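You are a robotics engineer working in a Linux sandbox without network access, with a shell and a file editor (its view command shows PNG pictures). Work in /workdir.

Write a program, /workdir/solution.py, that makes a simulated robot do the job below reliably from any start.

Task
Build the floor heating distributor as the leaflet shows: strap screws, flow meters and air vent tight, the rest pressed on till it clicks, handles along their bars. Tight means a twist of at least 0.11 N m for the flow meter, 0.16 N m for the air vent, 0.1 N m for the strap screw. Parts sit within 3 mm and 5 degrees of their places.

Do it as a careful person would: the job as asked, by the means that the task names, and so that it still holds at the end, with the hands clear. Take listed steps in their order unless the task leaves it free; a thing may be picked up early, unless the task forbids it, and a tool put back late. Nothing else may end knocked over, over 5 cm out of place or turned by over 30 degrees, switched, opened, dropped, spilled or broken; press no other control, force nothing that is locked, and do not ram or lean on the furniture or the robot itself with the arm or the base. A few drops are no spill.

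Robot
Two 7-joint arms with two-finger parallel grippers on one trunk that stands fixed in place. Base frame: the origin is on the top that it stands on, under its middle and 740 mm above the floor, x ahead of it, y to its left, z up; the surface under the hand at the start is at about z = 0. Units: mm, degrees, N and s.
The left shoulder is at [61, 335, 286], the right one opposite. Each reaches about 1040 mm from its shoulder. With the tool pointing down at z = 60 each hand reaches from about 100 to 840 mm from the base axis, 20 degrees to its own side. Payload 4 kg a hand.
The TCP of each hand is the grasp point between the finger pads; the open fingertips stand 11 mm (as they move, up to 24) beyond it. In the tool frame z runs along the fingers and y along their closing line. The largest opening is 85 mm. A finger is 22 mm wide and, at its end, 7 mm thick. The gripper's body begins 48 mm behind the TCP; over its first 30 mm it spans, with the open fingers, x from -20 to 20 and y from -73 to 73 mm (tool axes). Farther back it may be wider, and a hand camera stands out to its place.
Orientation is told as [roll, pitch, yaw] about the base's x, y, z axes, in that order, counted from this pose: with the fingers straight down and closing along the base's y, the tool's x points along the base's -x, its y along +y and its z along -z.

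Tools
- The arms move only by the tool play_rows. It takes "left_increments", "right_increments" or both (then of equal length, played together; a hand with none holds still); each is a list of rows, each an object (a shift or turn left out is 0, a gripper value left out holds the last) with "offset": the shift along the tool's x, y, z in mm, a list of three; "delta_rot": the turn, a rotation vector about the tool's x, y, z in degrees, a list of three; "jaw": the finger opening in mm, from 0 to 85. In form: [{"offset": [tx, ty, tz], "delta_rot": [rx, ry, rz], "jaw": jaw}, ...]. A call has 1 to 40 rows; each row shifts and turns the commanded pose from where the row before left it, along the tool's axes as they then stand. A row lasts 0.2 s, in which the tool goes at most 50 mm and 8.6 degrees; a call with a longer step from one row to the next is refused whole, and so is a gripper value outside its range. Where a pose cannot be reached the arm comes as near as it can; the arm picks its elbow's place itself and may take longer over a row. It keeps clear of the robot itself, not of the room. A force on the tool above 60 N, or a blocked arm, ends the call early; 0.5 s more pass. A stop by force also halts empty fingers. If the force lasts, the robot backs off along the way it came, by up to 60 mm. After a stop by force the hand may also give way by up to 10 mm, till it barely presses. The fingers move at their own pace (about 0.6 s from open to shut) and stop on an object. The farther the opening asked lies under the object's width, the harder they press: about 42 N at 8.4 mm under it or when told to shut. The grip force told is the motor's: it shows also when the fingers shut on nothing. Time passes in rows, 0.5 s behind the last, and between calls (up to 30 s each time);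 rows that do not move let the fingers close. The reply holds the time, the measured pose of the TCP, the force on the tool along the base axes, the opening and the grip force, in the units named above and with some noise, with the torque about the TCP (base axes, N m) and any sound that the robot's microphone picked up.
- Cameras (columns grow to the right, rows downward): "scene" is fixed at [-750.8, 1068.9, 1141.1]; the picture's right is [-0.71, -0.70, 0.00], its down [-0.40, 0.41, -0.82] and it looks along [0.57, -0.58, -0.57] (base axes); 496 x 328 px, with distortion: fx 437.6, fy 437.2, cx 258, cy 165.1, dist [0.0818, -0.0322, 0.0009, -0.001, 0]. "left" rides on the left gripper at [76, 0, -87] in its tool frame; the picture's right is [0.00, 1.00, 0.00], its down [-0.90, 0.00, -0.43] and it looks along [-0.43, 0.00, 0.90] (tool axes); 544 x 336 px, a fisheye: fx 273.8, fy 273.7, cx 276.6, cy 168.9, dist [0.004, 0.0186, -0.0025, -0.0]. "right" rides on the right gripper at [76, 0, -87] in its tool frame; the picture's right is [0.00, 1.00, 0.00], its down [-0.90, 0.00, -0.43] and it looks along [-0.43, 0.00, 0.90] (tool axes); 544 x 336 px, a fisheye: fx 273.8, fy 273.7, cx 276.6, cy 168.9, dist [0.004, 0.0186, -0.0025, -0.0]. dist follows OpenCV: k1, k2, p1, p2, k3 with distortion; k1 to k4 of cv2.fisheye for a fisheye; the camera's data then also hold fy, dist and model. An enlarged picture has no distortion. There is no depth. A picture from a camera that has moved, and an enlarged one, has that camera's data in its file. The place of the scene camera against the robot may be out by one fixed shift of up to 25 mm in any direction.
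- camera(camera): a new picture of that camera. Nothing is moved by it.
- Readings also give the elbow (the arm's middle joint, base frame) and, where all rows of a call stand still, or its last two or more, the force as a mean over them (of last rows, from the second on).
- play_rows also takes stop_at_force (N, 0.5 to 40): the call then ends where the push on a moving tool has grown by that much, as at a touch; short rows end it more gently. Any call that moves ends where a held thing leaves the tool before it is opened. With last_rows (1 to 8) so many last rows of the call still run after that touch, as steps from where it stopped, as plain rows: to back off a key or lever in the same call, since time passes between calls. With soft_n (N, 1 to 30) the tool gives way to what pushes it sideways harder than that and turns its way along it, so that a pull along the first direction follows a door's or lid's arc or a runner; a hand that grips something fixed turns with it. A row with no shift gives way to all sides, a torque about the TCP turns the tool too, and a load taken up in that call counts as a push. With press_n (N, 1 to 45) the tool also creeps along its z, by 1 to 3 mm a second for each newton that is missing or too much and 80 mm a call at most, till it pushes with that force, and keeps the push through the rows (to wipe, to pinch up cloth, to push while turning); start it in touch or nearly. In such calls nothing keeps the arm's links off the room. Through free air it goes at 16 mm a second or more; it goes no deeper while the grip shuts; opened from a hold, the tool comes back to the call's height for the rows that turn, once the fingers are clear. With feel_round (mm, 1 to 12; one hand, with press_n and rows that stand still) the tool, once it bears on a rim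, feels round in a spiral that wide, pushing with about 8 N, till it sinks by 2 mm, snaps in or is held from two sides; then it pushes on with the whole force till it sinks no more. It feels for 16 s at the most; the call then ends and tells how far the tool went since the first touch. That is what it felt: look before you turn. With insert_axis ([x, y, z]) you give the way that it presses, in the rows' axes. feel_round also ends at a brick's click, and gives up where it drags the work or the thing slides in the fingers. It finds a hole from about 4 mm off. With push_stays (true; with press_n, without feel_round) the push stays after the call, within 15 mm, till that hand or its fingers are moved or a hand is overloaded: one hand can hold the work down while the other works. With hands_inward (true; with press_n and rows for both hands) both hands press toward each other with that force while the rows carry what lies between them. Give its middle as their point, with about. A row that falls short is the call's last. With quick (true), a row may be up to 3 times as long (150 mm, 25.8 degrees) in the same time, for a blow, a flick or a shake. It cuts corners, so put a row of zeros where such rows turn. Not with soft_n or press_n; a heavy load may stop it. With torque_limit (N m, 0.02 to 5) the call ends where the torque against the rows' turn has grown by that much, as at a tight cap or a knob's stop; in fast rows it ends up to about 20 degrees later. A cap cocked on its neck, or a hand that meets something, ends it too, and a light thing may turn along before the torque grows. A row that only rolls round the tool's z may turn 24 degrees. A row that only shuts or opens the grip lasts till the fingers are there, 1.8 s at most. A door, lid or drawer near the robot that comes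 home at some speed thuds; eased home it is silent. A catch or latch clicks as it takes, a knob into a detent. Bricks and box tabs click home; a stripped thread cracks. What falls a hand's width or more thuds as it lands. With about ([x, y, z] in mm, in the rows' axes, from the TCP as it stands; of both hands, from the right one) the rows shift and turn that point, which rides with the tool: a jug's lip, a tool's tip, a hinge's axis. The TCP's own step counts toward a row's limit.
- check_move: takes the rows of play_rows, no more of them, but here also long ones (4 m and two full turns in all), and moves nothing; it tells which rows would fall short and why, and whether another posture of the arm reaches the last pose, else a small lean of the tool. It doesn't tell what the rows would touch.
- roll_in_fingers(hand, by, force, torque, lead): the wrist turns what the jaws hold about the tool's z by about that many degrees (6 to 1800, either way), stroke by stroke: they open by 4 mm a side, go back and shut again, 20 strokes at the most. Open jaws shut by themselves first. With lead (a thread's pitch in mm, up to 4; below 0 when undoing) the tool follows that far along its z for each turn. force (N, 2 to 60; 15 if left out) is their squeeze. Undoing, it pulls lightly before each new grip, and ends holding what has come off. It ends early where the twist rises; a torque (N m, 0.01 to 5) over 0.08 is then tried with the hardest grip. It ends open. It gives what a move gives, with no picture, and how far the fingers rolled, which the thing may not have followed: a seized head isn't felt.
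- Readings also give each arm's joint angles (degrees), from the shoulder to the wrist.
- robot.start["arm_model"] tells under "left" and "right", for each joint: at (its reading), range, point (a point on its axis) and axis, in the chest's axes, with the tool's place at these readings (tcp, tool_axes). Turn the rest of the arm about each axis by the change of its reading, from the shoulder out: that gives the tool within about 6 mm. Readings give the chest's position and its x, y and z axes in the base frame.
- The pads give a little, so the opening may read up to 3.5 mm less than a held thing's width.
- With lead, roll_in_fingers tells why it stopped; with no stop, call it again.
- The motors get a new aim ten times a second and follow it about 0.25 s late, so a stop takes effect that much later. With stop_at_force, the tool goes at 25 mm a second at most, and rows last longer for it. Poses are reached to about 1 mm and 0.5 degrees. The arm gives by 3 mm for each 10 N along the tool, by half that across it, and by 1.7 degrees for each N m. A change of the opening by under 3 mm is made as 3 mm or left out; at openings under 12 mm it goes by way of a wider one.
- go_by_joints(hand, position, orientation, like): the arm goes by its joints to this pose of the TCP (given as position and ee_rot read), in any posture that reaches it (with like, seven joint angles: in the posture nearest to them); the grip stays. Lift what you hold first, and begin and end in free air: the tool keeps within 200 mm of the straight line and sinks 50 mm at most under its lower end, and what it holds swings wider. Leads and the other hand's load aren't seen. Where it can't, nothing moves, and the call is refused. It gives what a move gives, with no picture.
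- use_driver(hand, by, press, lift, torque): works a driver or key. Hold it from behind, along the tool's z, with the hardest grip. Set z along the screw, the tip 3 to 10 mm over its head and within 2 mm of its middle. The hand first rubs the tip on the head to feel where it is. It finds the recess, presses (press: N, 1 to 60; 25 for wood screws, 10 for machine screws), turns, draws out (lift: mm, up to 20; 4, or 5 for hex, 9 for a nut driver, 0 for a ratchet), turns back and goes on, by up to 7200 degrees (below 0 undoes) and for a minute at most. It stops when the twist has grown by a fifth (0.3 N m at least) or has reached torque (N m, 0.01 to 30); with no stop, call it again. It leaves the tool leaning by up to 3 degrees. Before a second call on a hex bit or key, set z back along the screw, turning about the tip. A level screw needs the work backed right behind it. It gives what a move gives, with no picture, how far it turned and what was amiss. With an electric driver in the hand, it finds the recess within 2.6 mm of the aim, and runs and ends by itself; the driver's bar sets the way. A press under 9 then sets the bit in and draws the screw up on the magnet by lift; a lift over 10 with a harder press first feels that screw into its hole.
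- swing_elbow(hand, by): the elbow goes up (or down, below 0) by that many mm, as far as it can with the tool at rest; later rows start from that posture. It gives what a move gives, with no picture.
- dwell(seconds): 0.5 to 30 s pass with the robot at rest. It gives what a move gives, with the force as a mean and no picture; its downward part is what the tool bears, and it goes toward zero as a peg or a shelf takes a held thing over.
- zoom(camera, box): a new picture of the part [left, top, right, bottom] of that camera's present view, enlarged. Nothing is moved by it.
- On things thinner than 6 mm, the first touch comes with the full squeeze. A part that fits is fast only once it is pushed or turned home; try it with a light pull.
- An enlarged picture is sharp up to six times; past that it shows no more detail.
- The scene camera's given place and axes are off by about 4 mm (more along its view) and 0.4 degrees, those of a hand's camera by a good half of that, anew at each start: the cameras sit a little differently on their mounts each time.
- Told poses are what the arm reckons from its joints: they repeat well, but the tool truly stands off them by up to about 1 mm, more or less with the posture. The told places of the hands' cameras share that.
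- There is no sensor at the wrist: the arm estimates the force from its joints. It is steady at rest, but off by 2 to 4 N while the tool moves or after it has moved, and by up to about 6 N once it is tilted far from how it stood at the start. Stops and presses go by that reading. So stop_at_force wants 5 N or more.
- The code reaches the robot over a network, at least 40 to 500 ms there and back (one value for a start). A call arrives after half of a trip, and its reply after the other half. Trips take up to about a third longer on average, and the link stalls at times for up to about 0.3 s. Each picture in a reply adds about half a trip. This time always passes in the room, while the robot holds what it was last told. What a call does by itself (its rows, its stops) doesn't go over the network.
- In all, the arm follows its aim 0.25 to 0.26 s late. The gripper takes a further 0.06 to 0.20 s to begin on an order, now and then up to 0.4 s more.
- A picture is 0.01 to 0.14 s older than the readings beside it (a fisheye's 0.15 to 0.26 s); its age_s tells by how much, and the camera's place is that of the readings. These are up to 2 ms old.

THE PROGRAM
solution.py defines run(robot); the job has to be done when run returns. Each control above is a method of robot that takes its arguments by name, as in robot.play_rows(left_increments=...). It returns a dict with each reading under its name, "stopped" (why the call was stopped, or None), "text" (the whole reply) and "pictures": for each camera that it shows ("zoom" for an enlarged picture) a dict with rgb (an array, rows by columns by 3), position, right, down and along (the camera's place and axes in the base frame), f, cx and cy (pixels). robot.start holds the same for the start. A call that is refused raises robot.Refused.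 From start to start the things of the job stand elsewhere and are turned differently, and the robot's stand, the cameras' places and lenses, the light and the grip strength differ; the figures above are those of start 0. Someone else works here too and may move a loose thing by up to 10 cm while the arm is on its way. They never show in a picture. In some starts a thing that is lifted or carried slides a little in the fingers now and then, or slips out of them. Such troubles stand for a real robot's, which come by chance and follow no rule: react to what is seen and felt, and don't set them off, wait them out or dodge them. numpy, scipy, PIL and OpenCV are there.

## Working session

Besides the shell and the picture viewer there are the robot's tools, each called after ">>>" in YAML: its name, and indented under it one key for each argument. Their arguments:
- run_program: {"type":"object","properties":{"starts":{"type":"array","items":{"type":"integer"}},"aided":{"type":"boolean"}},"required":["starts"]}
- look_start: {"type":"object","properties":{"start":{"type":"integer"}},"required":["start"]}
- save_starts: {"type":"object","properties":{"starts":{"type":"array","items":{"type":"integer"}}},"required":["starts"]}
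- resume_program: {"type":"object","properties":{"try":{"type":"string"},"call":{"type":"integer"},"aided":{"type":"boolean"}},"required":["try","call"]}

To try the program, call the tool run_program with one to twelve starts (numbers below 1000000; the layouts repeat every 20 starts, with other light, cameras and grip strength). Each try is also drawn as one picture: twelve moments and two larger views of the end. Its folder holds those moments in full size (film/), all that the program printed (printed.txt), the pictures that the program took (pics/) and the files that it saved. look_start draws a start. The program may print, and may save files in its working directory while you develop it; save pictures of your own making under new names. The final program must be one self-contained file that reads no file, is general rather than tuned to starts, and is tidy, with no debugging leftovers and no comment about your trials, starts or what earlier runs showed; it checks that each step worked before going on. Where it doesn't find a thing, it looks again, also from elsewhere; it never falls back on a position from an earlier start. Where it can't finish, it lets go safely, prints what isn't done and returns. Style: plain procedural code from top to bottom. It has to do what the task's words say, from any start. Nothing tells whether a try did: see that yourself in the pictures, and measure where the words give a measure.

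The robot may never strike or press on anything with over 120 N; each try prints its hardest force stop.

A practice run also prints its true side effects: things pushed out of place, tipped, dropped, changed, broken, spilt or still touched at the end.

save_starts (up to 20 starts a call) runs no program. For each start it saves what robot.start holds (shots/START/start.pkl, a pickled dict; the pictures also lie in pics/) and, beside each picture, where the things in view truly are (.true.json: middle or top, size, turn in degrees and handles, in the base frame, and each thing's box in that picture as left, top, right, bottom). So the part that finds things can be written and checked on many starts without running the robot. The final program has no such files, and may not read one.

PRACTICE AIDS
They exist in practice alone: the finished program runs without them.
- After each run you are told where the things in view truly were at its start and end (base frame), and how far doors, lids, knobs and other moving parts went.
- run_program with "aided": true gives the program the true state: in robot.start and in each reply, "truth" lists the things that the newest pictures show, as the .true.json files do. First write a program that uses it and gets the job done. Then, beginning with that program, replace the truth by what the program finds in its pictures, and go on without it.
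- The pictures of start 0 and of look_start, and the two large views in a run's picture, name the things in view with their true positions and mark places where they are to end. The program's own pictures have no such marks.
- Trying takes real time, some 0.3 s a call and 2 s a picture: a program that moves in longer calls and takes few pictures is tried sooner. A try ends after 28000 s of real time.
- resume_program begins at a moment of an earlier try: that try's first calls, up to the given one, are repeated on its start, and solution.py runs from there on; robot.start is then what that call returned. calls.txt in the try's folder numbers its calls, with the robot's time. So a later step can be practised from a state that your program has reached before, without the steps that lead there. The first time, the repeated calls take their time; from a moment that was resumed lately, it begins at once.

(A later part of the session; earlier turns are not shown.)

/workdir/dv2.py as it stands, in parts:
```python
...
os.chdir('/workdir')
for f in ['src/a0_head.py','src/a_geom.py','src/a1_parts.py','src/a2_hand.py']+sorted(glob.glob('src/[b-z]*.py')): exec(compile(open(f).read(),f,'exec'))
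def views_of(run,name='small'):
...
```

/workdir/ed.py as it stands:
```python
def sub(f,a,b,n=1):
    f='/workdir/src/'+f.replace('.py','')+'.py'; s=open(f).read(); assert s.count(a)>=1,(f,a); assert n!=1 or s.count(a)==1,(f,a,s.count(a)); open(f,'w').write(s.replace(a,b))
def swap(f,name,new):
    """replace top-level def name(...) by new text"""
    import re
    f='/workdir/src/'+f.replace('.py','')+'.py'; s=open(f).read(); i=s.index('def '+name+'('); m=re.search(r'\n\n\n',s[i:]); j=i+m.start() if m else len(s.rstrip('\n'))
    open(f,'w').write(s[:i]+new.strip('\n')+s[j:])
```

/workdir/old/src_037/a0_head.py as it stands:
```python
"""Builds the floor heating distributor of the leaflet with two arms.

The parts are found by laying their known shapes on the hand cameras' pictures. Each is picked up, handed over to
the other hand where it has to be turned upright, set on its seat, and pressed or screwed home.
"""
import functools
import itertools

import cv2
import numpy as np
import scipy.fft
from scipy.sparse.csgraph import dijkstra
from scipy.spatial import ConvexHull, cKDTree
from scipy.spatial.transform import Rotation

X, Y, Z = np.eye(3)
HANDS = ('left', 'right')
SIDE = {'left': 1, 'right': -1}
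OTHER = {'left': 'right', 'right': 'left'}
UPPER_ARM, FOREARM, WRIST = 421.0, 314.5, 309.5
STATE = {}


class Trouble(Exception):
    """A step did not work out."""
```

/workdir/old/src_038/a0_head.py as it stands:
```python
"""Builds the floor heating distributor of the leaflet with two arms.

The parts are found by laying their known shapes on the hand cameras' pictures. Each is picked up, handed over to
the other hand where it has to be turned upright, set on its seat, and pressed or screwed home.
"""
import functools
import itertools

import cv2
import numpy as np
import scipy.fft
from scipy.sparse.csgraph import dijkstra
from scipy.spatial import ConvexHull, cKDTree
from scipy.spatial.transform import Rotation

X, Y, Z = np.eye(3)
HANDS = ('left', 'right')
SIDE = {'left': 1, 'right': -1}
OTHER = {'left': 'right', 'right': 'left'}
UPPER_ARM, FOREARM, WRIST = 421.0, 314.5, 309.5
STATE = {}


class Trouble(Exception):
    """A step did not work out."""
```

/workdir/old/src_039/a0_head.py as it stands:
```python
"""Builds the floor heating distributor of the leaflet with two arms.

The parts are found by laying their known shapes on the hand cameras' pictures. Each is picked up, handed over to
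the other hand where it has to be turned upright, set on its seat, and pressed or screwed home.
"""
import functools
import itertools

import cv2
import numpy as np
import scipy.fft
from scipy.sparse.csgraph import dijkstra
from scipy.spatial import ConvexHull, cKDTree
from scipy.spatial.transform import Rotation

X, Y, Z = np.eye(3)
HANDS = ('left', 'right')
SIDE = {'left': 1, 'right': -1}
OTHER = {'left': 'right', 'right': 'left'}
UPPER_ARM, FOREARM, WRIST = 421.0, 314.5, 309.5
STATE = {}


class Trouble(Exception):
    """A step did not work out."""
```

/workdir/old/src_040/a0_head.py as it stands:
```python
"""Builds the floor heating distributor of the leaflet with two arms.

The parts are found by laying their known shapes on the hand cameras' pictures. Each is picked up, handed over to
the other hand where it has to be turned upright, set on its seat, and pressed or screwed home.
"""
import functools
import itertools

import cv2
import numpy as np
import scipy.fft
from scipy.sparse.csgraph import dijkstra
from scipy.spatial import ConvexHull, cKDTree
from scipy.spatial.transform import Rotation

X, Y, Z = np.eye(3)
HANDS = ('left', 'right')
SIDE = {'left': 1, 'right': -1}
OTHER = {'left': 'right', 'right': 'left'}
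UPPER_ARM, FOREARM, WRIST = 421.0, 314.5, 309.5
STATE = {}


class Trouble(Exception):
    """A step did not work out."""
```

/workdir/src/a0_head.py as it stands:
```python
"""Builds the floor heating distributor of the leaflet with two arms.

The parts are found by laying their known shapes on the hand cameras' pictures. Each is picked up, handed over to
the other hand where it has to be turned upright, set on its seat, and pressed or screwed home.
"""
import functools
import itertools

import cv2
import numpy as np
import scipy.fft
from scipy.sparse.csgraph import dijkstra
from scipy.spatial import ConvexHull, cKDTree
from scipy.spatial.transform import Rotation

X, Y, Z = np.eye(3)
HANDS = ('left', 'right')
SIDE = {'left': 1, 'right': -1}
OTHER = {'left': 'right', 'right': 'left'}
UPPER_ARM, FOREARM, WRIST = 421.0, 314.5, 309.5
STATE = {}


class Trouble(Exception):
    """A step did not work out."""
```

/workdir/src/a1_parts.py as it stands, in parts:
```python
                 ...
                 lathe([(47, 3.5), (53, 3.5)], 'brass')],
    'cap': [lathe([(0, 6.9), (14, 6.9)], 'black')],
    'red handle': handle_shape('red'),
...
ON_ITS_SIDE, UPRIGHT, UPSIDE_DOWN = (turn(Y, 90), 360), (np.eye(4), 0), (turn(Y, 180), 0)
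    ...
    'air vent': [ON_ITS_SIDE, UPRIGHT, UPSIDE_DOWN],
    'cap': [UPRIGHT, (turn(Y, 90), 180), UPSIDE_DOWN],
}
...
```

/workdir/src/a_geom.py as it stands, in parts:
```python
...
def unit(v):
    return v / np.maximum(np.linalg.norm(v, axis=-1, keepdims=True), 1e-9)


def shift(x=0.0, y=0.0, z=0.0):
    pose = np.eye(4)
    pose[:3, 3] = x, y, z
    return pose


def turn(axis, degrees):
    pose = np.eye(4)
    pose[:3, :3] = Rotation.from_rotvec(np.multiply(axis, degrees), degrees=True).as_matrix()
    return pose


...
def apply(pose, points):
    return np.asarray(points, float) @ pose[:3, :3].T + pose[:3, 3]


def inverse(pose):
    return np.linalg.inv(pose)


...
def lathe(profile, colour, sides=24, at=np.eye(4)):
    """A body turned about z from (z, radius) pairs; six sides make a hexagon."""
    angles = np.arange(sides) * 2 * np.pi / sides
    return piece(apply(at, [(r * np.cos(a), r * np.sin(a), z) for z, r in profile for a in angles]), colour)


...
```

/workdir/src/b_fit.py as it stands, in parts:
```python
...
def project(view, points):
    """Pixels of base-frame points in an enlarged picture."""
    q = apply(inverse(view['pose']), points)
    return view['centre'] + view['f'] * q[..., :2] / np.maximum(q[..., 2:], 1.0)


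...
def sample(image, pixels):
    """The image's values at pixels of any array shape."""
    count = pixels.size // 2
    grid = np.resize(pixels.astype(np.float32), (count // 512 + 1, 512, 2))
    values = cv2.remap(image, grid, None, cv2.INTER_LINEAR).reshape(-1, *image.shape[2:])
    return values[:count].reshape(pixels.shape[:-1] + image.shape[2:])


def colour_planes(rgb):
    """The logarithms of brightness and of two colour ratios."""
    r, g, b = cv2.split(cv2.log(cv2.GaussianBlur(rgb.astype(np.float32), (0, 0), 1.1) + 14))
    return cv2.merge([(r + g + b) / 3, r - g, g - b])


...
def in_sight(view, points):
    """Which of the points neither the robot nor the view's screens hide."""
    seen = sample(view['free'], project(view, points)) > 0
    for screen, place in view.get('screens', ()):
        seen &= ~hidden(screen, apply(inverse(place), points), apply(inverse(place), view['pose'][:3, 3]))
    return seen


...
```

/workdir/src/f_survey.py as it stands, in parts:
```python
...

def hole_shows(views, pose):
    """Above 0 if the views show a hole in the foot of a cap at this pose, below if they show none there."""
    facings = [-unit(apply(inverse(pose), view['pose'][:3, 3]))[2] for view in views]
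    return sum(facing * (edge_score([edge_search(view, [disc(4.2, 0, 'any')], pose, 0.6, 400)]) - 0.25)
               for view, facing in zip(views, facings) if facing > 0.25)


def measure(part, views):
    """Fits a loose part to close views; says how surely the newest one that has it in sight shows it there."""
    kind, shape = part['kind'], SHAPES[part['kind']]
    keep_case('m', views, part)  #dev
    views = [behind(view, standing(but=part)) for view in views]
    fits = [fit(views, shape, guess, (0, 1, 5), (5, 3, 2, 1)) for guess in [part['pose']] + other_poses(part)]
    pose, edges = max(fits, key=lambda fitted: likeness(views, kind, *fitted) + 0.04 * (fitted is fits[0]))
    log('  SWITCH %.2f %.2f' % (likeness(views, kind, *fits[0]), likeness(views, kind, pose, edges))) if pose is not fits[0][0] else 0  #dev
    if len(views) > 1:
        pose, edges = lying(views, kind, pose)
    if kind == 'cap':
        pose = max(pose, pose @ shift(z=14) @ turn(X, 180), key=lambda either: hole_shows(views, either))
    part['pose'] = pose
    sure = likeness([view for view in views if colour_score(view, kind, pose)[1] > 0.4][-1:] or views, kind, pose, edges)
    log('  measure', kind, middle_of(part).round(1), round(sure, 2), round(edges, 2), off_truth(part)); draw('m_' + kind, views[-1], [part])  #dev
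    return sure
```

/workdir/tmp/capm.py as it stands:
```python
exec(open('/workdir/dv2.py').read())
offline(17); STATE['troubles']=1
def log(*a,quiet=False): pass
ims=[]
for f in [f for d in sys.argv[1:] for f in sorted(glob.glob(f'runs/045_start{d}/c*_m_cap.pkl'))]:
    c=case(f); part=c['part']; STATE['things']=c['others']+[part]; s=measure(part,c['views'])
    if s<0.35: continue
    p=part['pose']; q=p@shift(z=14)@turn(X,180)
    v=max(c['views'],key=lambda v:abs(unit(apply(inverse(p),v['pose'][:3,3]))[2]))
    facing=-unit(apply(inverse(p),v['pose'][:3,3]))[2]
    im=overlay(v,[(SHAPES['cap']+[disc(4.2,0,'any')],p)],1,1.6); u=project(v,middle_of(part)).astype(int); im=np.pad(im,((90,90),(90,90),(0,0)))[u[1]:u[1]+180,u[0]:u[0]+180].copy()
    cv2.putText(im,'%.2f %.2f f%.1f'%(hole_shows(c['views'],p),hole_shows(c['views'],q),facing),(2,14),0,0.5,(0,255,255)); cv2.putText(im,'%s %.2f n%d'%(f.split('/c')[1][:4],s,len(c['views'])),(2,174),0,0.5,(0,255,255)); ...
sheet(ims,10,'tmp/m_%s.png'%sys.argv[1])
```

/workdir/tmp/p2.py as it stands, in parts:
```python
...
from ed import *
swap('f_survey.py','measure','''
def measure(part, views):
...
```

View /workdir/tmp/m_400.png

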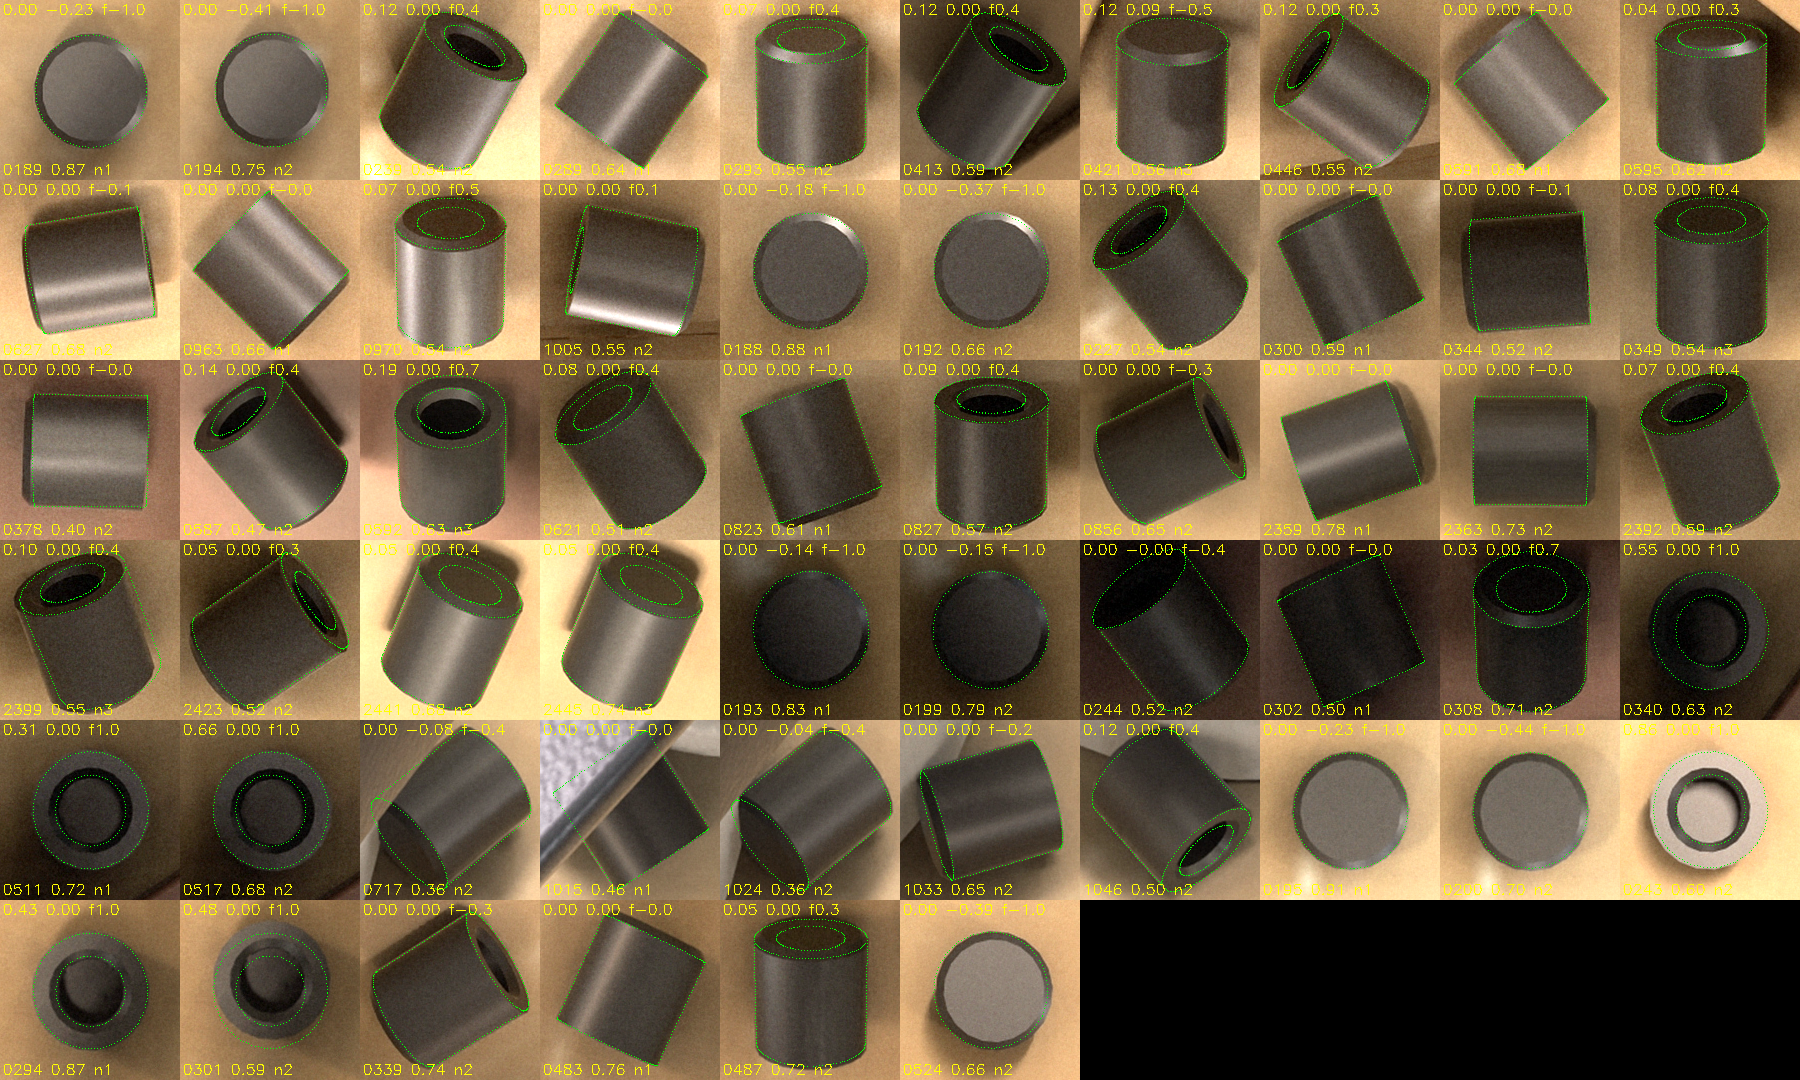

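```bash
cd /workdir; grep -h -E 'top cap|down cap|pushed cap' runs/040*/log.txt | cut -d' ' -f5- | tr '\n' ';' | cut -c1-900; cat > tmp/e.py <<'E'
from ed import *
sub('a1_parts',"'cap': [lathe([(0, 6.9), (14, 6.9)], 'black')],","'cap': [lathe([(0, 6.9), (14, 6.9), (15, 5.9)], 'black')],")
sub('a1_parts',"'cap': [UPRIGHT, (turn(Y, 90), 180), UPSIDE_DOWN],","'cap': [UPRIGHT, ON_ITS_SIDE, UPSIDE_DOWN],")
sub('f_survey','pose @ shift(z=14) @ turn(X, 180)','pose @ shift(z=15) @ turn(X, 180)')
swap('f_survey','hole_shows','''
def hole_shows(views, pose):
    """Above 0 if the views show a dark hole in the foot of a cap at this pose, below if they show none there."""
    rings = np.array([[radius * turn(Z, yaw)[:3, 0] for yaw in range(0, 360, 20)] for radius in (1, 2.3, 3.5, 5.2)])
    total = 0
    for view in views:
        facing = -unit(apply(inverse(pose), view['pose'][:3, 3]))[2]
        if facing > 0.2 and in_sight(view, apply(pose, rings[2])).all():
            light = sample(colour_planes(view['rgb']), project(view, apply(pose, rings)))[..., 0]
            total += facing * (np.median(light[3]) - np.percentile(light[:3], 20) - 0.14)
    return total
''')
E
python tmp/e.py; sed -i 's/shift(z=14)/shift(z=15)/' tmp/capm.py;  python tmp/capm.py 400 503 505 535 & python tmp/capm.py 557 558 403 401; wait
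```

```text
down cap [0.6, -0.0, -0.1];pushed cap [0.2, 0.4, -1.4];top cap 0.2 force 0 snapped True;down cap [0.2, 0.0, -0.3];pushed cap [0.1, -0.4, -2.4];top cap 0.2 force 0 snapped True;down cap [-0.1, -0.2, -0.2];pushed cap [-0.1, -0.4, -2.5];top cap -0.0 force 0 snapped True;down cap [0.5, -0.5, -0.7];pushed cap [0.7, -0.3, -2.4];top cap 0.2 force 0 snapped True;down cap [-0.1, -0.2, -1.1];pushed cap [0.5, -0.1, -4.0];top cap 0.2 force 0 snapped True;down cap [0.3, -0.4, -0.9];pushed cap [0.5, -0.3, -2.7];top cap 0.1 force 0 snapped True;down cap [-0.0, -0.1, -0.5];pushed cap [0.3, 0.5, -2.0];top cap 0.1 force 0 snapped True;down cap [0.3, -0.2, -0.3];pushed cap [0.2, -0.0, -2.3];top cap 0.4 force 0 snapped True;down cap [0.3, -0.4, -0.1];pushed cap [0.4, -0.6, -1.4];top cap 0.6 force 0 snapped True;down cap [0.1, -0.0, 0.1];pushed cap [0.0, -0.4, -2.0];top cap 0.2 force 0 snapped True;down cap 
```

View /workdir/tmp/m_400.png

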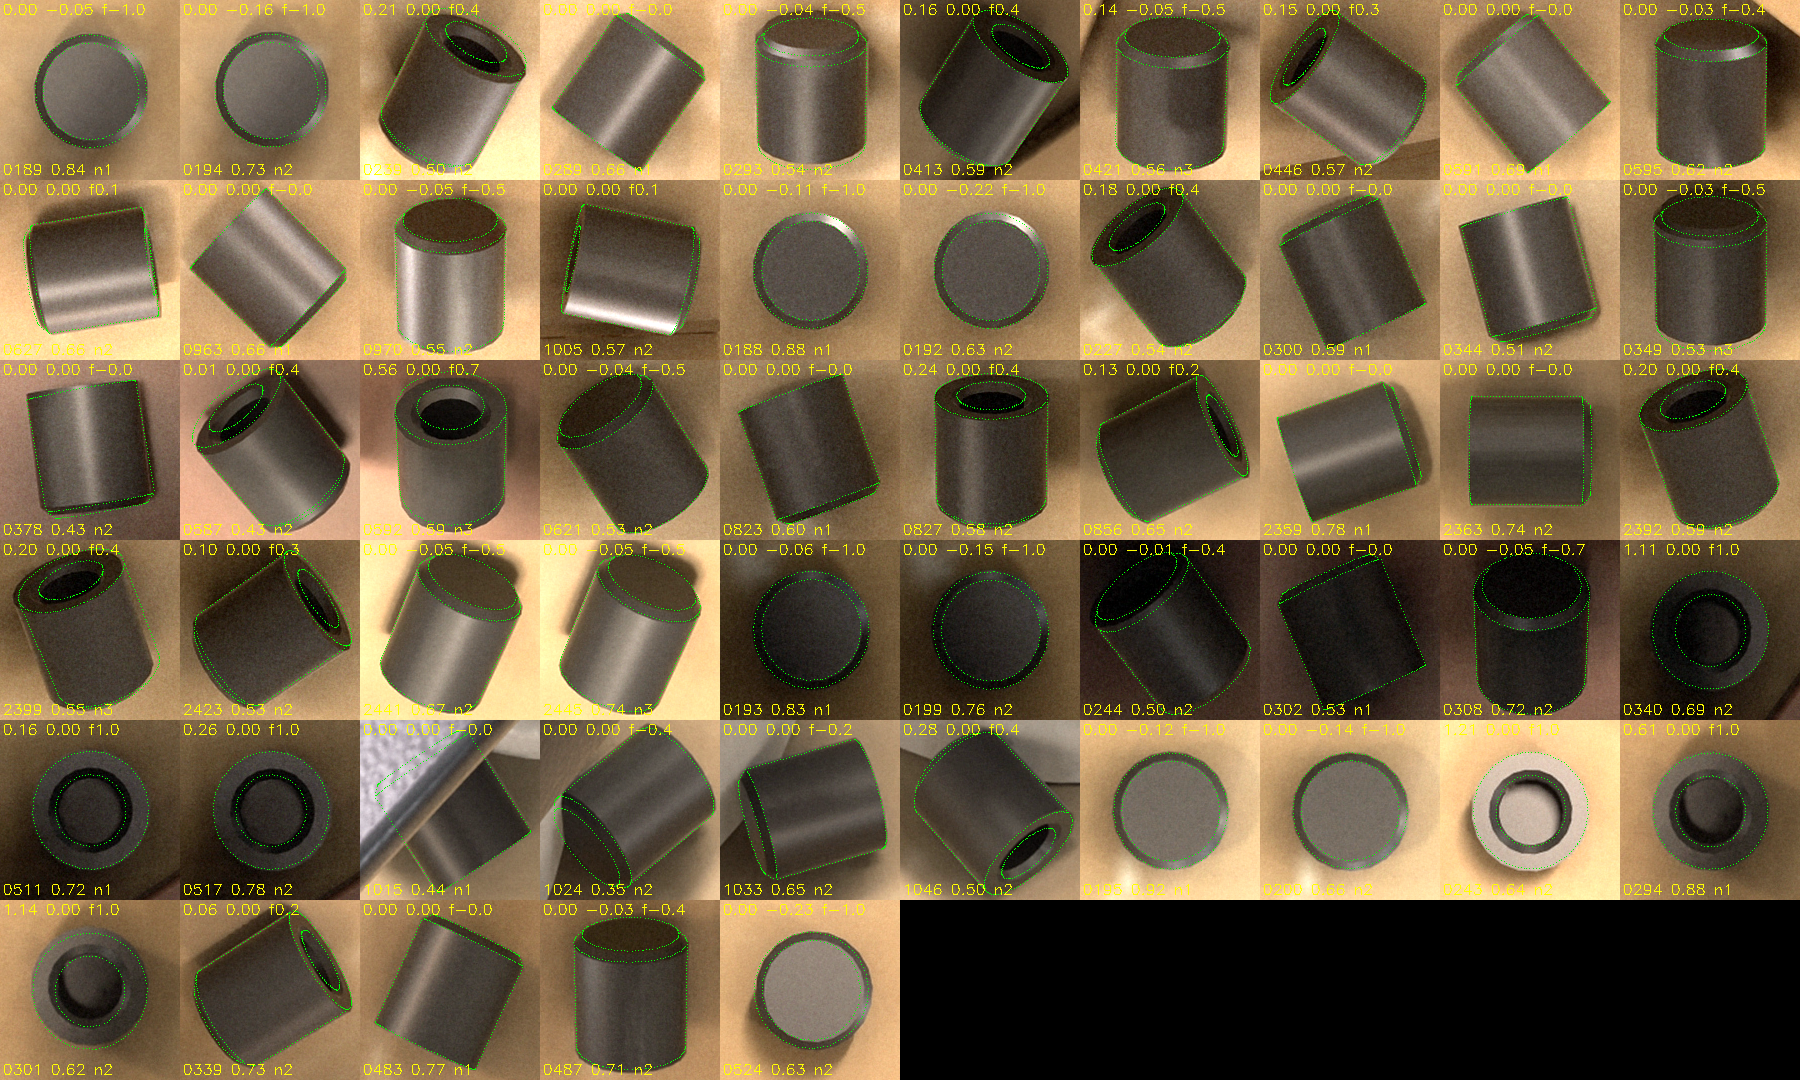

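View /workdir/tmp/m_557.png

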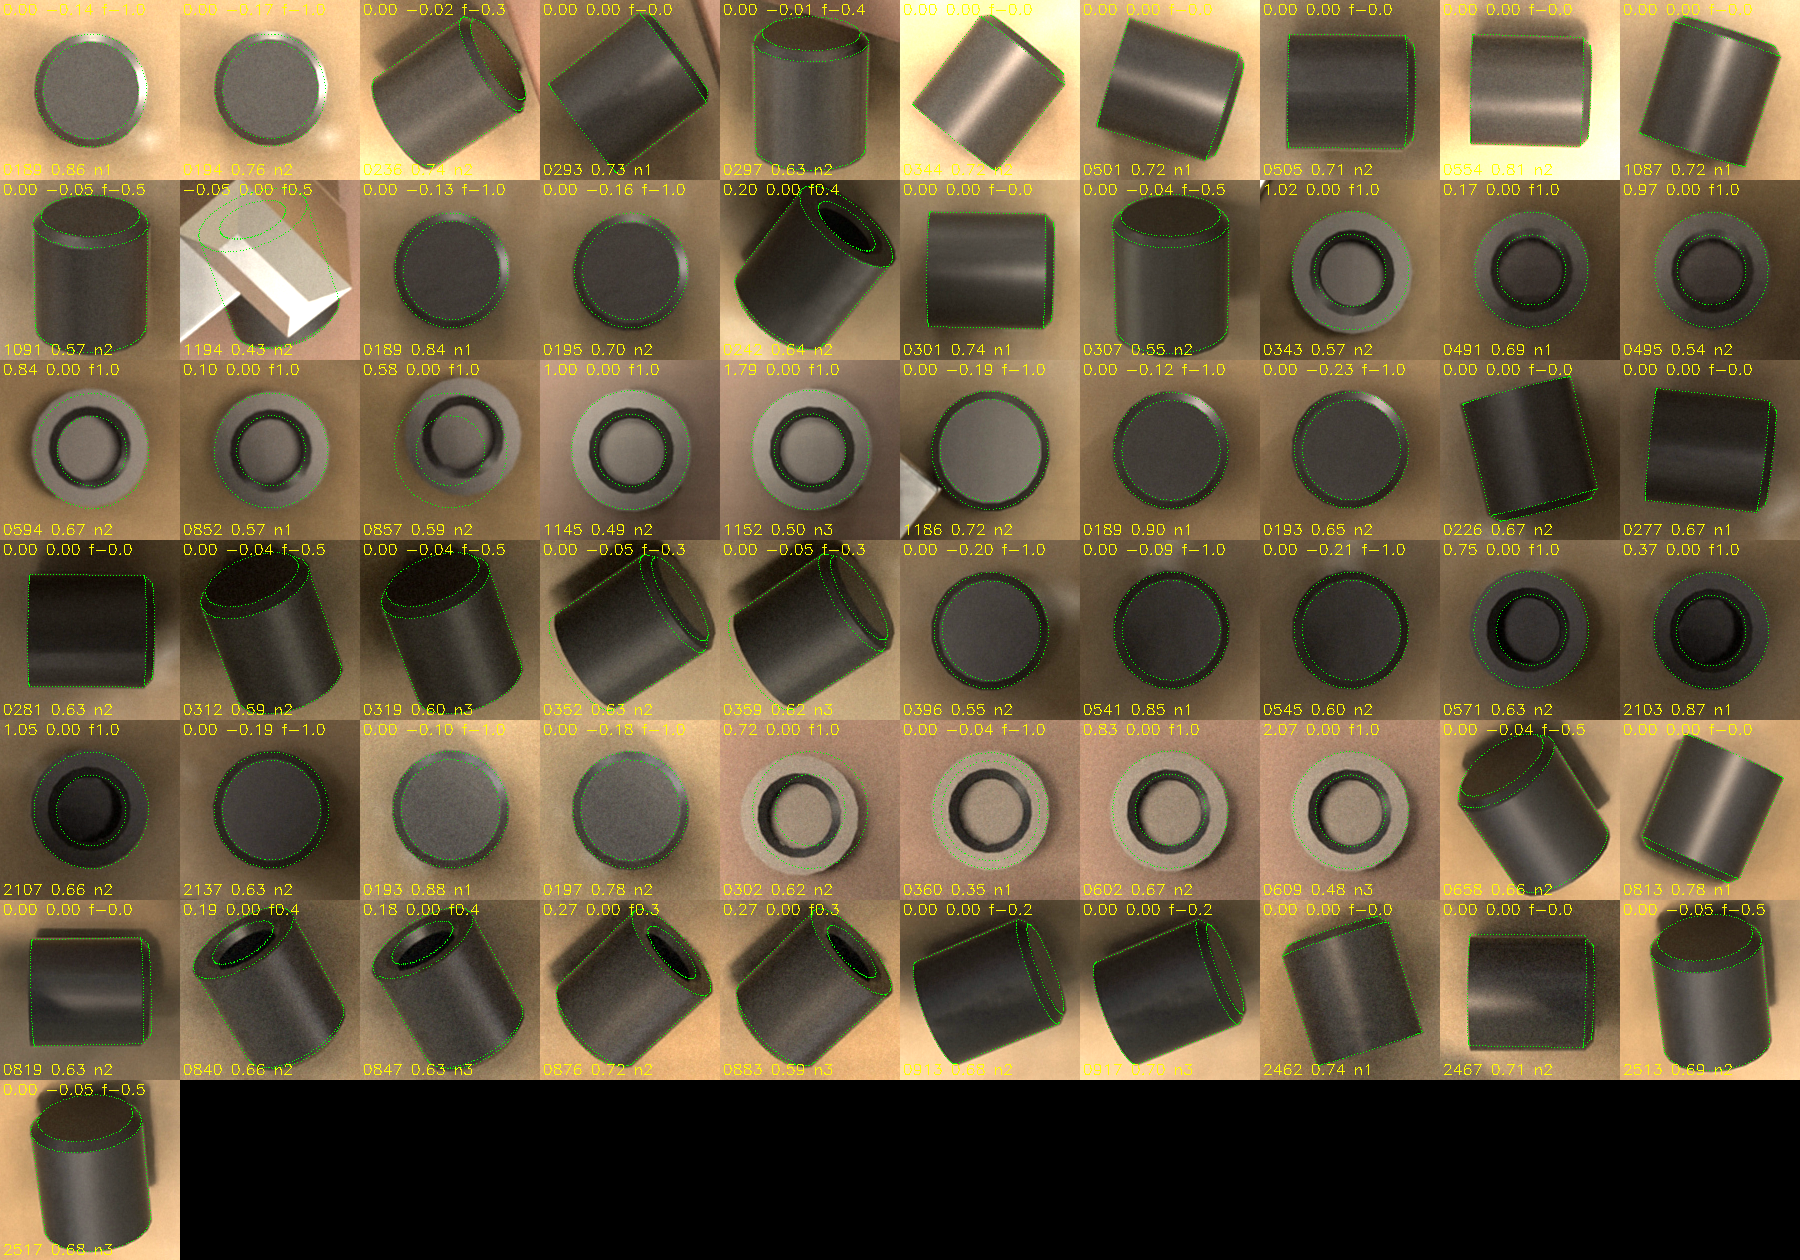

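```bash
cd /workdir; ls; ls src; wc -l src/*; cat mk.sh
```

```text
__pycache__
dev.py
devlog.py
dv.py
dv2.py
ed.py
lg.sh
lib0.py
mk.sh
mont.py
old
pics
runs
shots
solution.py
src
start0
t_cal.py
t_run.py
t_run2.py
t_shape1.py
t_shape2.py
t_shape3.py
t_tumble.py
tmp
a0_head.py
a1_parts.py
a2_hand.py
a_geom.py
b_fit.py
c_arm.py
d_move.py
e1_look.py
e2_find.py
f_survey.py
g_plan.py
h_handle.py
i_fit.py
z_run.py
    25 src/a0_head.py
   116 src/a1_parts.py
    31 src/a2_hand.py
   135 src/a_geom.py
   155 src/b_fit.py
    84 src/c_arm.py
   287 src/d_move.py
    94 src/e1_look.py
   290 src/e2_find.py
   153 src/f_survey.py
   238 src/g_plan.py
   309 src/h_handle.py
   201 src/i_fit.py
   125 src/z_run.py
  2243 total
#!/bin/sh
# usage: ./mk.sh extra.py...   (src files in order, dev helpers, then the extras);  ./mk.sh final  (no dev lines)
cd /workdir; F="src/a0_head.py src/a_geom.py src/a1_parts.py src/a2_hand.py $(ls src/[b-z]*.py | LC_ALL=C sort)"
if [ "$1" = final ]; then cat $F | grep -v '#dev$' > solution.py; else cat $F devlog.py "$@" > solution.py; fi
python -m py_compile solution.py
```

```bash
cd /workdir; cat src/a0_head.py src/a_geom.py src/a1_parts.py src/a2_hand.py
```

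```text
"""Builds the floor heating distributor of the leaflet with two arms.

The parts are found by laying their known shapes on the hand cameras' pictures. Each is picked up, handed over to
the other hand where it has to be turned upright, set on its seat, and pressed or screwed home.
"""
import functools
import itertools

import cv2
import numpy as np
import scipy.fft
from scipy.sparse.csgraph import dijkstra
from scipy.spatial import ConvexHull, cKDTree
from scipy.spatial.transform import Rotation

X, Y, Z = np.eye(3)
HANDS = ('left', 'right')
SIDE = {'left': 1, 'right': -1}
OTHER = {'left': 'right', 'right': 'left'}
UPPER_ARM, FOREARM, WRIST = 421.0, 314.5, 309.5
STATE = {}


class Trouble(Exception):
    """A step did not work out."""


# ---------------------------------------------------------------- poses (4 x 4 matrices, mm)

def unit(v):
    return v / np.maximum(np.linalg.norm(v, axis=-1, keepdims=True), 1e-9)


def shift(x=0.0, y=0.0, z=0.0):
    pose = np.eye(4)
    pose[:3, 3] = x, y, z
    return pose


def turn(axis, degrees):
    pose = np.eye(4)
    pose[:3, :3] = Rotation.from_rotvec(np.multiply(axis, degrees), degrees=True).as_matrix()
    return pose


def frame(origin, z, y):
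    """The pose with this z axis and with its y axis as near to the given one as can be."""
    pose = shift(*origin)
    pose[:3, 2] = unit(np.array(z, float))
    pose[:3, 0] = unit(np.cross(y, z))
    pose[:3, 1] = np.cross(pose[:3, 2], pose[:3, 0])
    return pose


def apply(pose, points):
    return np.asarray(points, float) @ pose[:3, :3].T + pose[:3, 3]


def inverse(pose):
    return np.linalg.inv(pose)


def rotvec(matrix):
    return Rotation.from_matrix(matrix[:3, :3]).as_rotvec(degrees=True)


def angle_between(a, b):
    return np.degrees(np.arccos(np.clip(unit(a) @ unit(b), -1, 1)))


def heading(v):
    return float(np.degrees(np.arctan2(v[1], v[0])))


def wrap(degrees, period=360):
    return (degrees + period / 2) % period - period / 2


# ---------------------------------------------------------------- shapes, as lists of convex pieces

def piece(points, colour):
    """A convex piece: its corners, its planes, and its edges with the normals of the two faces."""
    points = np.asarray(points, float)
    hull = ConvexHull(points)
    edges = []
    for face, corners in enumerate(hull.simplices):
        for k, other in enumerate(hull.neighbors[face]):
            normals = hull.equations[[face, other], :3]
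            if face < other and normals[0] @ normals[1] < 0.9999:
                edges.append([*points[np.delete(corners, k)], *normals])
    return {'corners': points[hull.vertices], 'planes': np.unique(hull.equations.round(5), axis=0),
            'faces': points[hull.simplices], 'edges': np.array(edges), 'colour': colour}


def box(xs, ys, zs, colour, bevel=None):
    """A box; a bevel (inset, rise) adds a narrowing top."""
    points = list(itertools.product(xs, ys, zs))
    if bevel:
        inset = np.array([bevel[0], -bevel[0]])
        points += itertools.product(np.sort(xs) + inset, np.sort(ys) + inset, [max(zs) + bevel[1]])
    return piece(points, colour)


def lathe(profile, colour, sides=24, at=np.eye(4)):
    """A body turned about z from (z, radius) pairs; six sides make a hexagon."""
    angles = np.arange(sides) * 2 * np.pi / sides
    return piece(apply(at, [(r * np.cos(a), r * np.sin(a), z) for z, r in profile for a in angles]), colour)


def disc(radius, z, colour, at=np.eye(4)):
    return lathe([(z - 0.02, radius), (z + 0.02, radius)], colour, at=at)


def corners_of(shape):
    return np.concatenate([p['corners'] for p in shape])


def skin(shape, spacing):
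    """Points all over a shape's surface."""
    points = []
    for a, b, c in np.concatenate([p['faces'] for p in shape]):
        u, v = (np.linspace(0, 1, int(np.linalg.norm(side) / spacing * 1.5) + 2) for side in (b - a, c - a))
        u, v = (g.reshape(-1, 1) for g in np.meshgrid(u, v))
        points.append(a + u * (b - a) + (1 - u) * v * (c - a))
    points = np.concatenate(points)
    return np.r_[corners_of(shape), points[np.unique((points / spacing).round(), axis=0, return_index=True)[1]]]


def cast(shape, starts, rays):
    """How far along each ray the shape begins, and with which piece; infinity and -1 for a ray that misses."""
    nearest, which = np.full(len(rays), np.inf), np.full(len(rays), -1)
    for k, p in enumerate(shape):
        slope = rays @ p['planes'][:, :3].T
        cross = -(starts @ p['planes'][:, :3].T + p['planes'][:, 3] + 0.01) / np.where(slope == 0, 1e-9, slope)
        enter, leave = np.where(slope < 0, cross, 0).max(1), np.where(slope >= 0, cross, np.inf).min(1)
        hit = (enter < leave) & (enter < nearest)
        nearest[hit], which[hit] = enter[hit], k
    return nearest, which


def hidden(shape, points, eye):
    """Which of the points a shape hides from the eye (all in the shape's frame)."""
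    return cast(shape, eye, unit(points - eye))[0] < np.linalg.norm(points - eye, axis=1) - 0.25


def outline(shape, eye, spacing):
    """Points on the edges that the eye sees, with the edges' directions (in the shape's frame)."""
    a, b, n1, n2 = np.concatenate([p['edges'] for p in shape]).transpose(1, 0, 2)
    view = unit(eye - (a + b) / 2)
    face1, face2 = (n1 * view).sum(1), (n2 * view).sum(1)
    crease = ((n1 * n2).sum(1) < 0.87) & (np.minimum(face1, face2) > 0.12)
    keep = crease | ((face1 > 0) != (face2 > 0))
    a, b = a[keep], b[keep]
    ends = np.r_[0, np.cumsum(np.linalg.norm(b - a, axis=1))]
    along = np.arange(spacing / 2, ends[-1], spacing)
    k = np.searchsorted(ends, along) - 1
    way = unit(b - a)[k]
    points = a[k] + way * (along - ends[k])[:, None]
    seen = ~hidden(shape, points, eye)
    return points[seen], way[seen]


# ---------------------------------------------------------------- the parts, each in its own frame (z up as fitted)

def plate_shape():
    shape = [box((-95, 95), (-170, 170), (0, 12), 'plate')]
    for y in (-92, 92):
        shape += [box((-78, 78), (y - 8, y + 8), (12, 42), 'steel'), disc(2.9, 74.6, 'black', shift(0, y, 0)),
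                  box((-14, 14), (y - 9.4, y + 9.4), (42, 74.6), 'steel')]
        for s in (-1, 1):
            shape += [box((s * 14, s * 34.3), (y - 8, y + 8), (42, 70.4), 'steel', (2.8, 3.3)),
                      box((s * 69.6, s * 78), (y - 8, y + 8), (42, 57.4), 'steel', (2.8, 3.3)),
                      box((-14, 14), (y + s * 9.6, y + s * 15.6), (66, 77.9), 'steel', (1.7, 2.1))]
    return shape


def bar_shape(label, port):
    """The origin is in the middle of the section at the middle port; the ball valve is toward -x."""
    section = [(sy * y, sz * z) for sy in (-1, 1) for sz in (-1, 1) for y, z in ((17, 15), (16, 16))]
    level = turn(Y, 90) @ turn(Z, 30)
    shape = [piece([(x, y, z) for x in (-121, 145) for y, z in section], 'steel'),
             lathe([(16, 6.7), (24.8, 6.7), (26, 5.5)], 'brass', at=shift(128)),
             lathe([(0, 9), (25, 9)], 'steel', at=shift(-142)),
             box((-145.8, -138.2), (-3.8, 3.8), (25, 31.2), 'brass', (1.2, 1.8)),
             lathe([(-130, 19), (-121, 19)], 'brass', 6, level), lathe([(-154, 16), (-130, 16)], 'steel', at=level),
             lathe([(-164, 19), (-154, 19)], 'steel', 6, level)]
    for s in (-1, 1):
        shape += [box((s * 79.8, s * 82.8), (-20, 20), (-19.4, 14.5), 'steel'),
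                  box((-72, 72), (s * 16.8, s * 17.1), (-4, 4), label)]
    for x in (-50, 0, 50):
        shape += [lathe(port, 'brass', at=shift(x)), lathe([(-39.2, 10.4), (-16, 10.4)], 'brass', at=shift(x))]
    return shape


def handle_shape(colour):
    wing = ((8.9, 3.3), (26.5, 8.4), (26.5, 21), (15, 21), (8.9, 14))
    return [box((-8.9, 8.9), (-8.9, 8.9), (0, 14), colour)] + [
        piece([(s * x, y, z) for x, z in wing for y in (-3, 3)], colour) for s in (-1, 1)]


SHAPES = {
    'plate': plate_shape(),
    'flow bar': bar_shape('red', [(16, 6), (25.3, 6), (26.5, 4.8)]),
    'return bar': bar_shape('blue', [(16, 14.7), (23.8, 14.7), (25, 13.5)]),
    'strap': [box((-9, 9), (-73, 73), (10.7, 14.9), 'steel'), disc(3.35, 14.9, 'any')] + [
        box((-9, 9), (s * 69.7, s * 73), (0, 10.7), 'steel') for s in (-1, 1)],
    'screw': [lathe([(0, 2.2), (1, 2.9), (16, 2.9)], 'dull'), lathe([(16, 5.4), (19, 5.4), (20, 4.3)], 'steel'),
              disc(3.15, 20, 'any')],
    'flow meter': [lathe([(0, 12.7), (12.2, 12.7)], 'brass', 6, turn(Z, 30)),
                   lathe([(12.2, 10), (24, 10), (27, 7.6)], 'black'), lathe([(27, 7.5), (58, 7.5), (61, 5)], 'white'),
                   lathe([(51, 7.6), (54, 7.6)], 'red')],
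    'lock ring': [lathe([(0, 14.6), (15, 14.6)], 'red'), disc(11.2, 15, 'any'), disc(11.2, 0, 'any')],
    'actuator': [lathe([(0, 19), (11, 19)], 'steel'), lathe([(11, 20), (42.7, 20), (48, 17)], 'white'),
                 lathe([(48, 11), (52, 11)], 'blue')],
    'thermometer': [lathe([(0, 12.5), (12, 12.5)], 'black'), lathe([(12, 20), (26.5, 20)], 'steel'),
                    disc(18.7, 26.5, 'white')],
    'air vent': [lathe([(0, 14), (12, 14)], 'brass', 6, turn(Z, 30)), lathe([(12, 16), (43, 16), (47, 13.2)], 'brass'),
                 lathe([(47, 3.5), (53, 3.5)], 'brass')],
    'cap': [lathe([(0, 6.9), (14, 6.9), (15, 5.9)], 'black')],
    'red handle': handle_shape('red'),
    'blue handle': handle_shape('blue'),
    'leaflet': [piece([(x, y, z) for x, z in ((0, 0), (151, 266), (160, 266), (160, 0)) for y in (-210, 210)], 'steel')],
    'cradle': [box((-102, 102), (-20, 20), (0, 5), 'wood')] + [
        box((s * 88, s * 102), (-21, 21), (0, 29), 'wood') for s in (-1, 1)],
    'block': [box((-14, 14), (-45, 45), (0, 16), 'wood')] + [disc(2.8, 16, 'any', shift(0, y)) for y in (-25, 25)],
    'driver': [lathe([(0, 11), (4, 15), (14, 16)], 'brass'), lathe([(14, 16), (76, 15)], 'black'),
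               lathe([(76, 13), (96, 13), (102, 7)], 'brass'), lathe([(102, 3), (204, 3)], 'steel')],
    'unseen': [box((-100, 800), (-800, 800), (0, 90), 'any'), box((490, 800), (-420, 420), (0, 280), 'any')],
}

# How each thing can rest, the usual way first: its turn from upright, and the turn about the vertical after which
# it looks the same.
ON_ITS_SIDE, UPRIGHT, UPSIDE_DOWN = (turn(Y, 90), 360), (np.eye(4), 0), (turn(Y, 180), 0)
BAR_RESTS = [(turn(X, roll), 360) for roll in (0, 90, -90, 64, -64, 180)]
HANDLE_RESTS = [(np.eye(4), 180), (turn(X, 90), 360), (turn(X, 180), 180), (turn(X, 128), 360)]
RESTS = {
    'plate': [(np.eye(4), 180)], 'block': [(np.eye(4), 180)], 'driver': [(turn(Y, 92), 360)],
    'flow bar': BAR_RESTS, 'return bar': BAR_RESTS, 'red handle': HANDLE_RESTS, 'blue handle': HANDLE_RESTS,
    'strap': [(np.eye(4), 180), (turn(Y, 180), 180), ON_ITS_SIDE],
    'screw': [(turn(Y, 79), 360), UPSIDE_DOWN, UPRIGHT],
    'flow meter': [(turn(Y, 96), 360), UPRIGHT],
    'lock ring': [UPRIGHT, (turn(Y, 90), 180)],
    'actuator': [ON_ITS_SIDE, UPRIGHT, UPSIDE_DOWN],
    'thermometer': [UPRIGHT, UPSIDE_DOWN, ON_ITS_SIDE, (turn(Y, 58), 360)],
    'air vent': [ON_ITS_SIDE, UPRIGHT, UPSIDE_DOWN],
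    'cap': [UPRIGHT, ON_ITS_SIDE, UPSIDE_DOWN],
}
COUNTS = {'flow bar': 1, 'return bar': 1, 'strap': 2, 'screw': 2, 'flow meter': 3, 'lock ring': 3, 'actuator': 3,
          'thermometer': 1, 'air vent': 1, 'cap': 1, 'red handle': 1, 'blue handle': 1}
SPINS = {**dict.fromkeys(COUNTS, 15), 'flow bar': 360, 'return bar': 360, 'strap': 180, 'red handle': 180,
         'blue handle': 180}
SKINS = {kind: skin(SHAPES[kind], 4) for kind in COUNTS}
MIDDLES = {kind: (corners_of(shape).min(0) + corners_of(shape).max(0)) / 2 for kind, shape in SHAPES.items()}
LENGTHS = {kind: np.ptp(corners_of(shape), axis=0).max() for kind, shape in SHAPES.items()}


def middle_of(thing):
    return apply(thing['pose'], MIDDLES[thing['kind']])


def rested(kind, turned, x=0.0, y=0.0, ground=0.0):
    """The pose of a thing that is turned so, has its middle over (x, y) and rests on the ground."""
    pose = turned @ shift(*-MIDDLES[kind])
    return shift(x, y, ground - apply(pose, corners_of(SHAPES[kind]))[:, 2].min()) @ pose


def resting_up(kind, wish, rests=None):
    """Of the directions in a thing that can point up in its first few rests, the one nearest to a wished one."""
    ups = [turn(Z, spin)[:3, :3] @ turned[2, :3]
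           for turned, _ in RESTS[kind][:rests] for spin in range(0, 360, SPINS[kind])]
    return max(ups, key=lambda up: up @ wish)


def tipped(a, b, most=180):
    """The least turn that takes one direction to another, or at most that many degrees toward it."""
    return turn(unit(np.cross(a, b)), min(angle_between(a, b), most))


# ---------------------------------------------------------------- the gripper, in the tool's frame

DOWN = np.diag([-1.0, 1.0, -1.0, 1.0])
CAMERA = frame([76, 0, -87], [-0.4305, 0, 0.9026], [-0.9026, 0, -0.4305])
PALM = [box((-19.5, 19.5), (-42, 42), (-100, -48), 'black'), lathe([(-360, 47), (-150, 47), (-100, 39)], 'black', 12),
        box((-54, -34), (-20, 20), (-119, -83), 'black'), box((38, 96), (-13, 13), (-120, -83), 'black'),
        box((30, 72), (-45, 45), (-160, -134), 'white')]


def fingertip(opening):
    """How far the fingertips stand beyond the TCP."""
    return np.interp(opening, [20, 30, 40, 50, 60, 70, 85], [24.2, 23.6, 22.7, 21.0, 19.1, 16.5, 11.3])


@functools.cache
def finger_shape(opening):
    half, tip = opening / 2, fingertip(opening)
    links = [(14, half, tip - 37.5), (14, half + 13.5, tip - 37.5), (14, half + 26 + opening / 13, tip - 46),
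             (19.5, 68, -58), (19.5, 69, -92), (19.5, 12, -92), (19.5, 12, -50)]
    return [part for s in (-1, 1) for part in (
        box((-11, 11), (s * half, s * (half + 7)), (tip - 37.5, tip), 'black'),
        box((-8, 8), (s * (half + 7), s * (half + 13)), (tip - 37.5, tip - 6), 'black'),
        piece([(side * x, s * y, z) for side in (-1, 1) for x, y, z in links], 'black'))]


@functools.cache
def gripper_skin(opening):
    fingers = finger_shape(opening)
    return np.r_[skin(fingers[:2] + fingers[3:5], 3.5), skin(fingers[2::3] + PALM[:1], 8), skin(PALM[1:], 14)]
```

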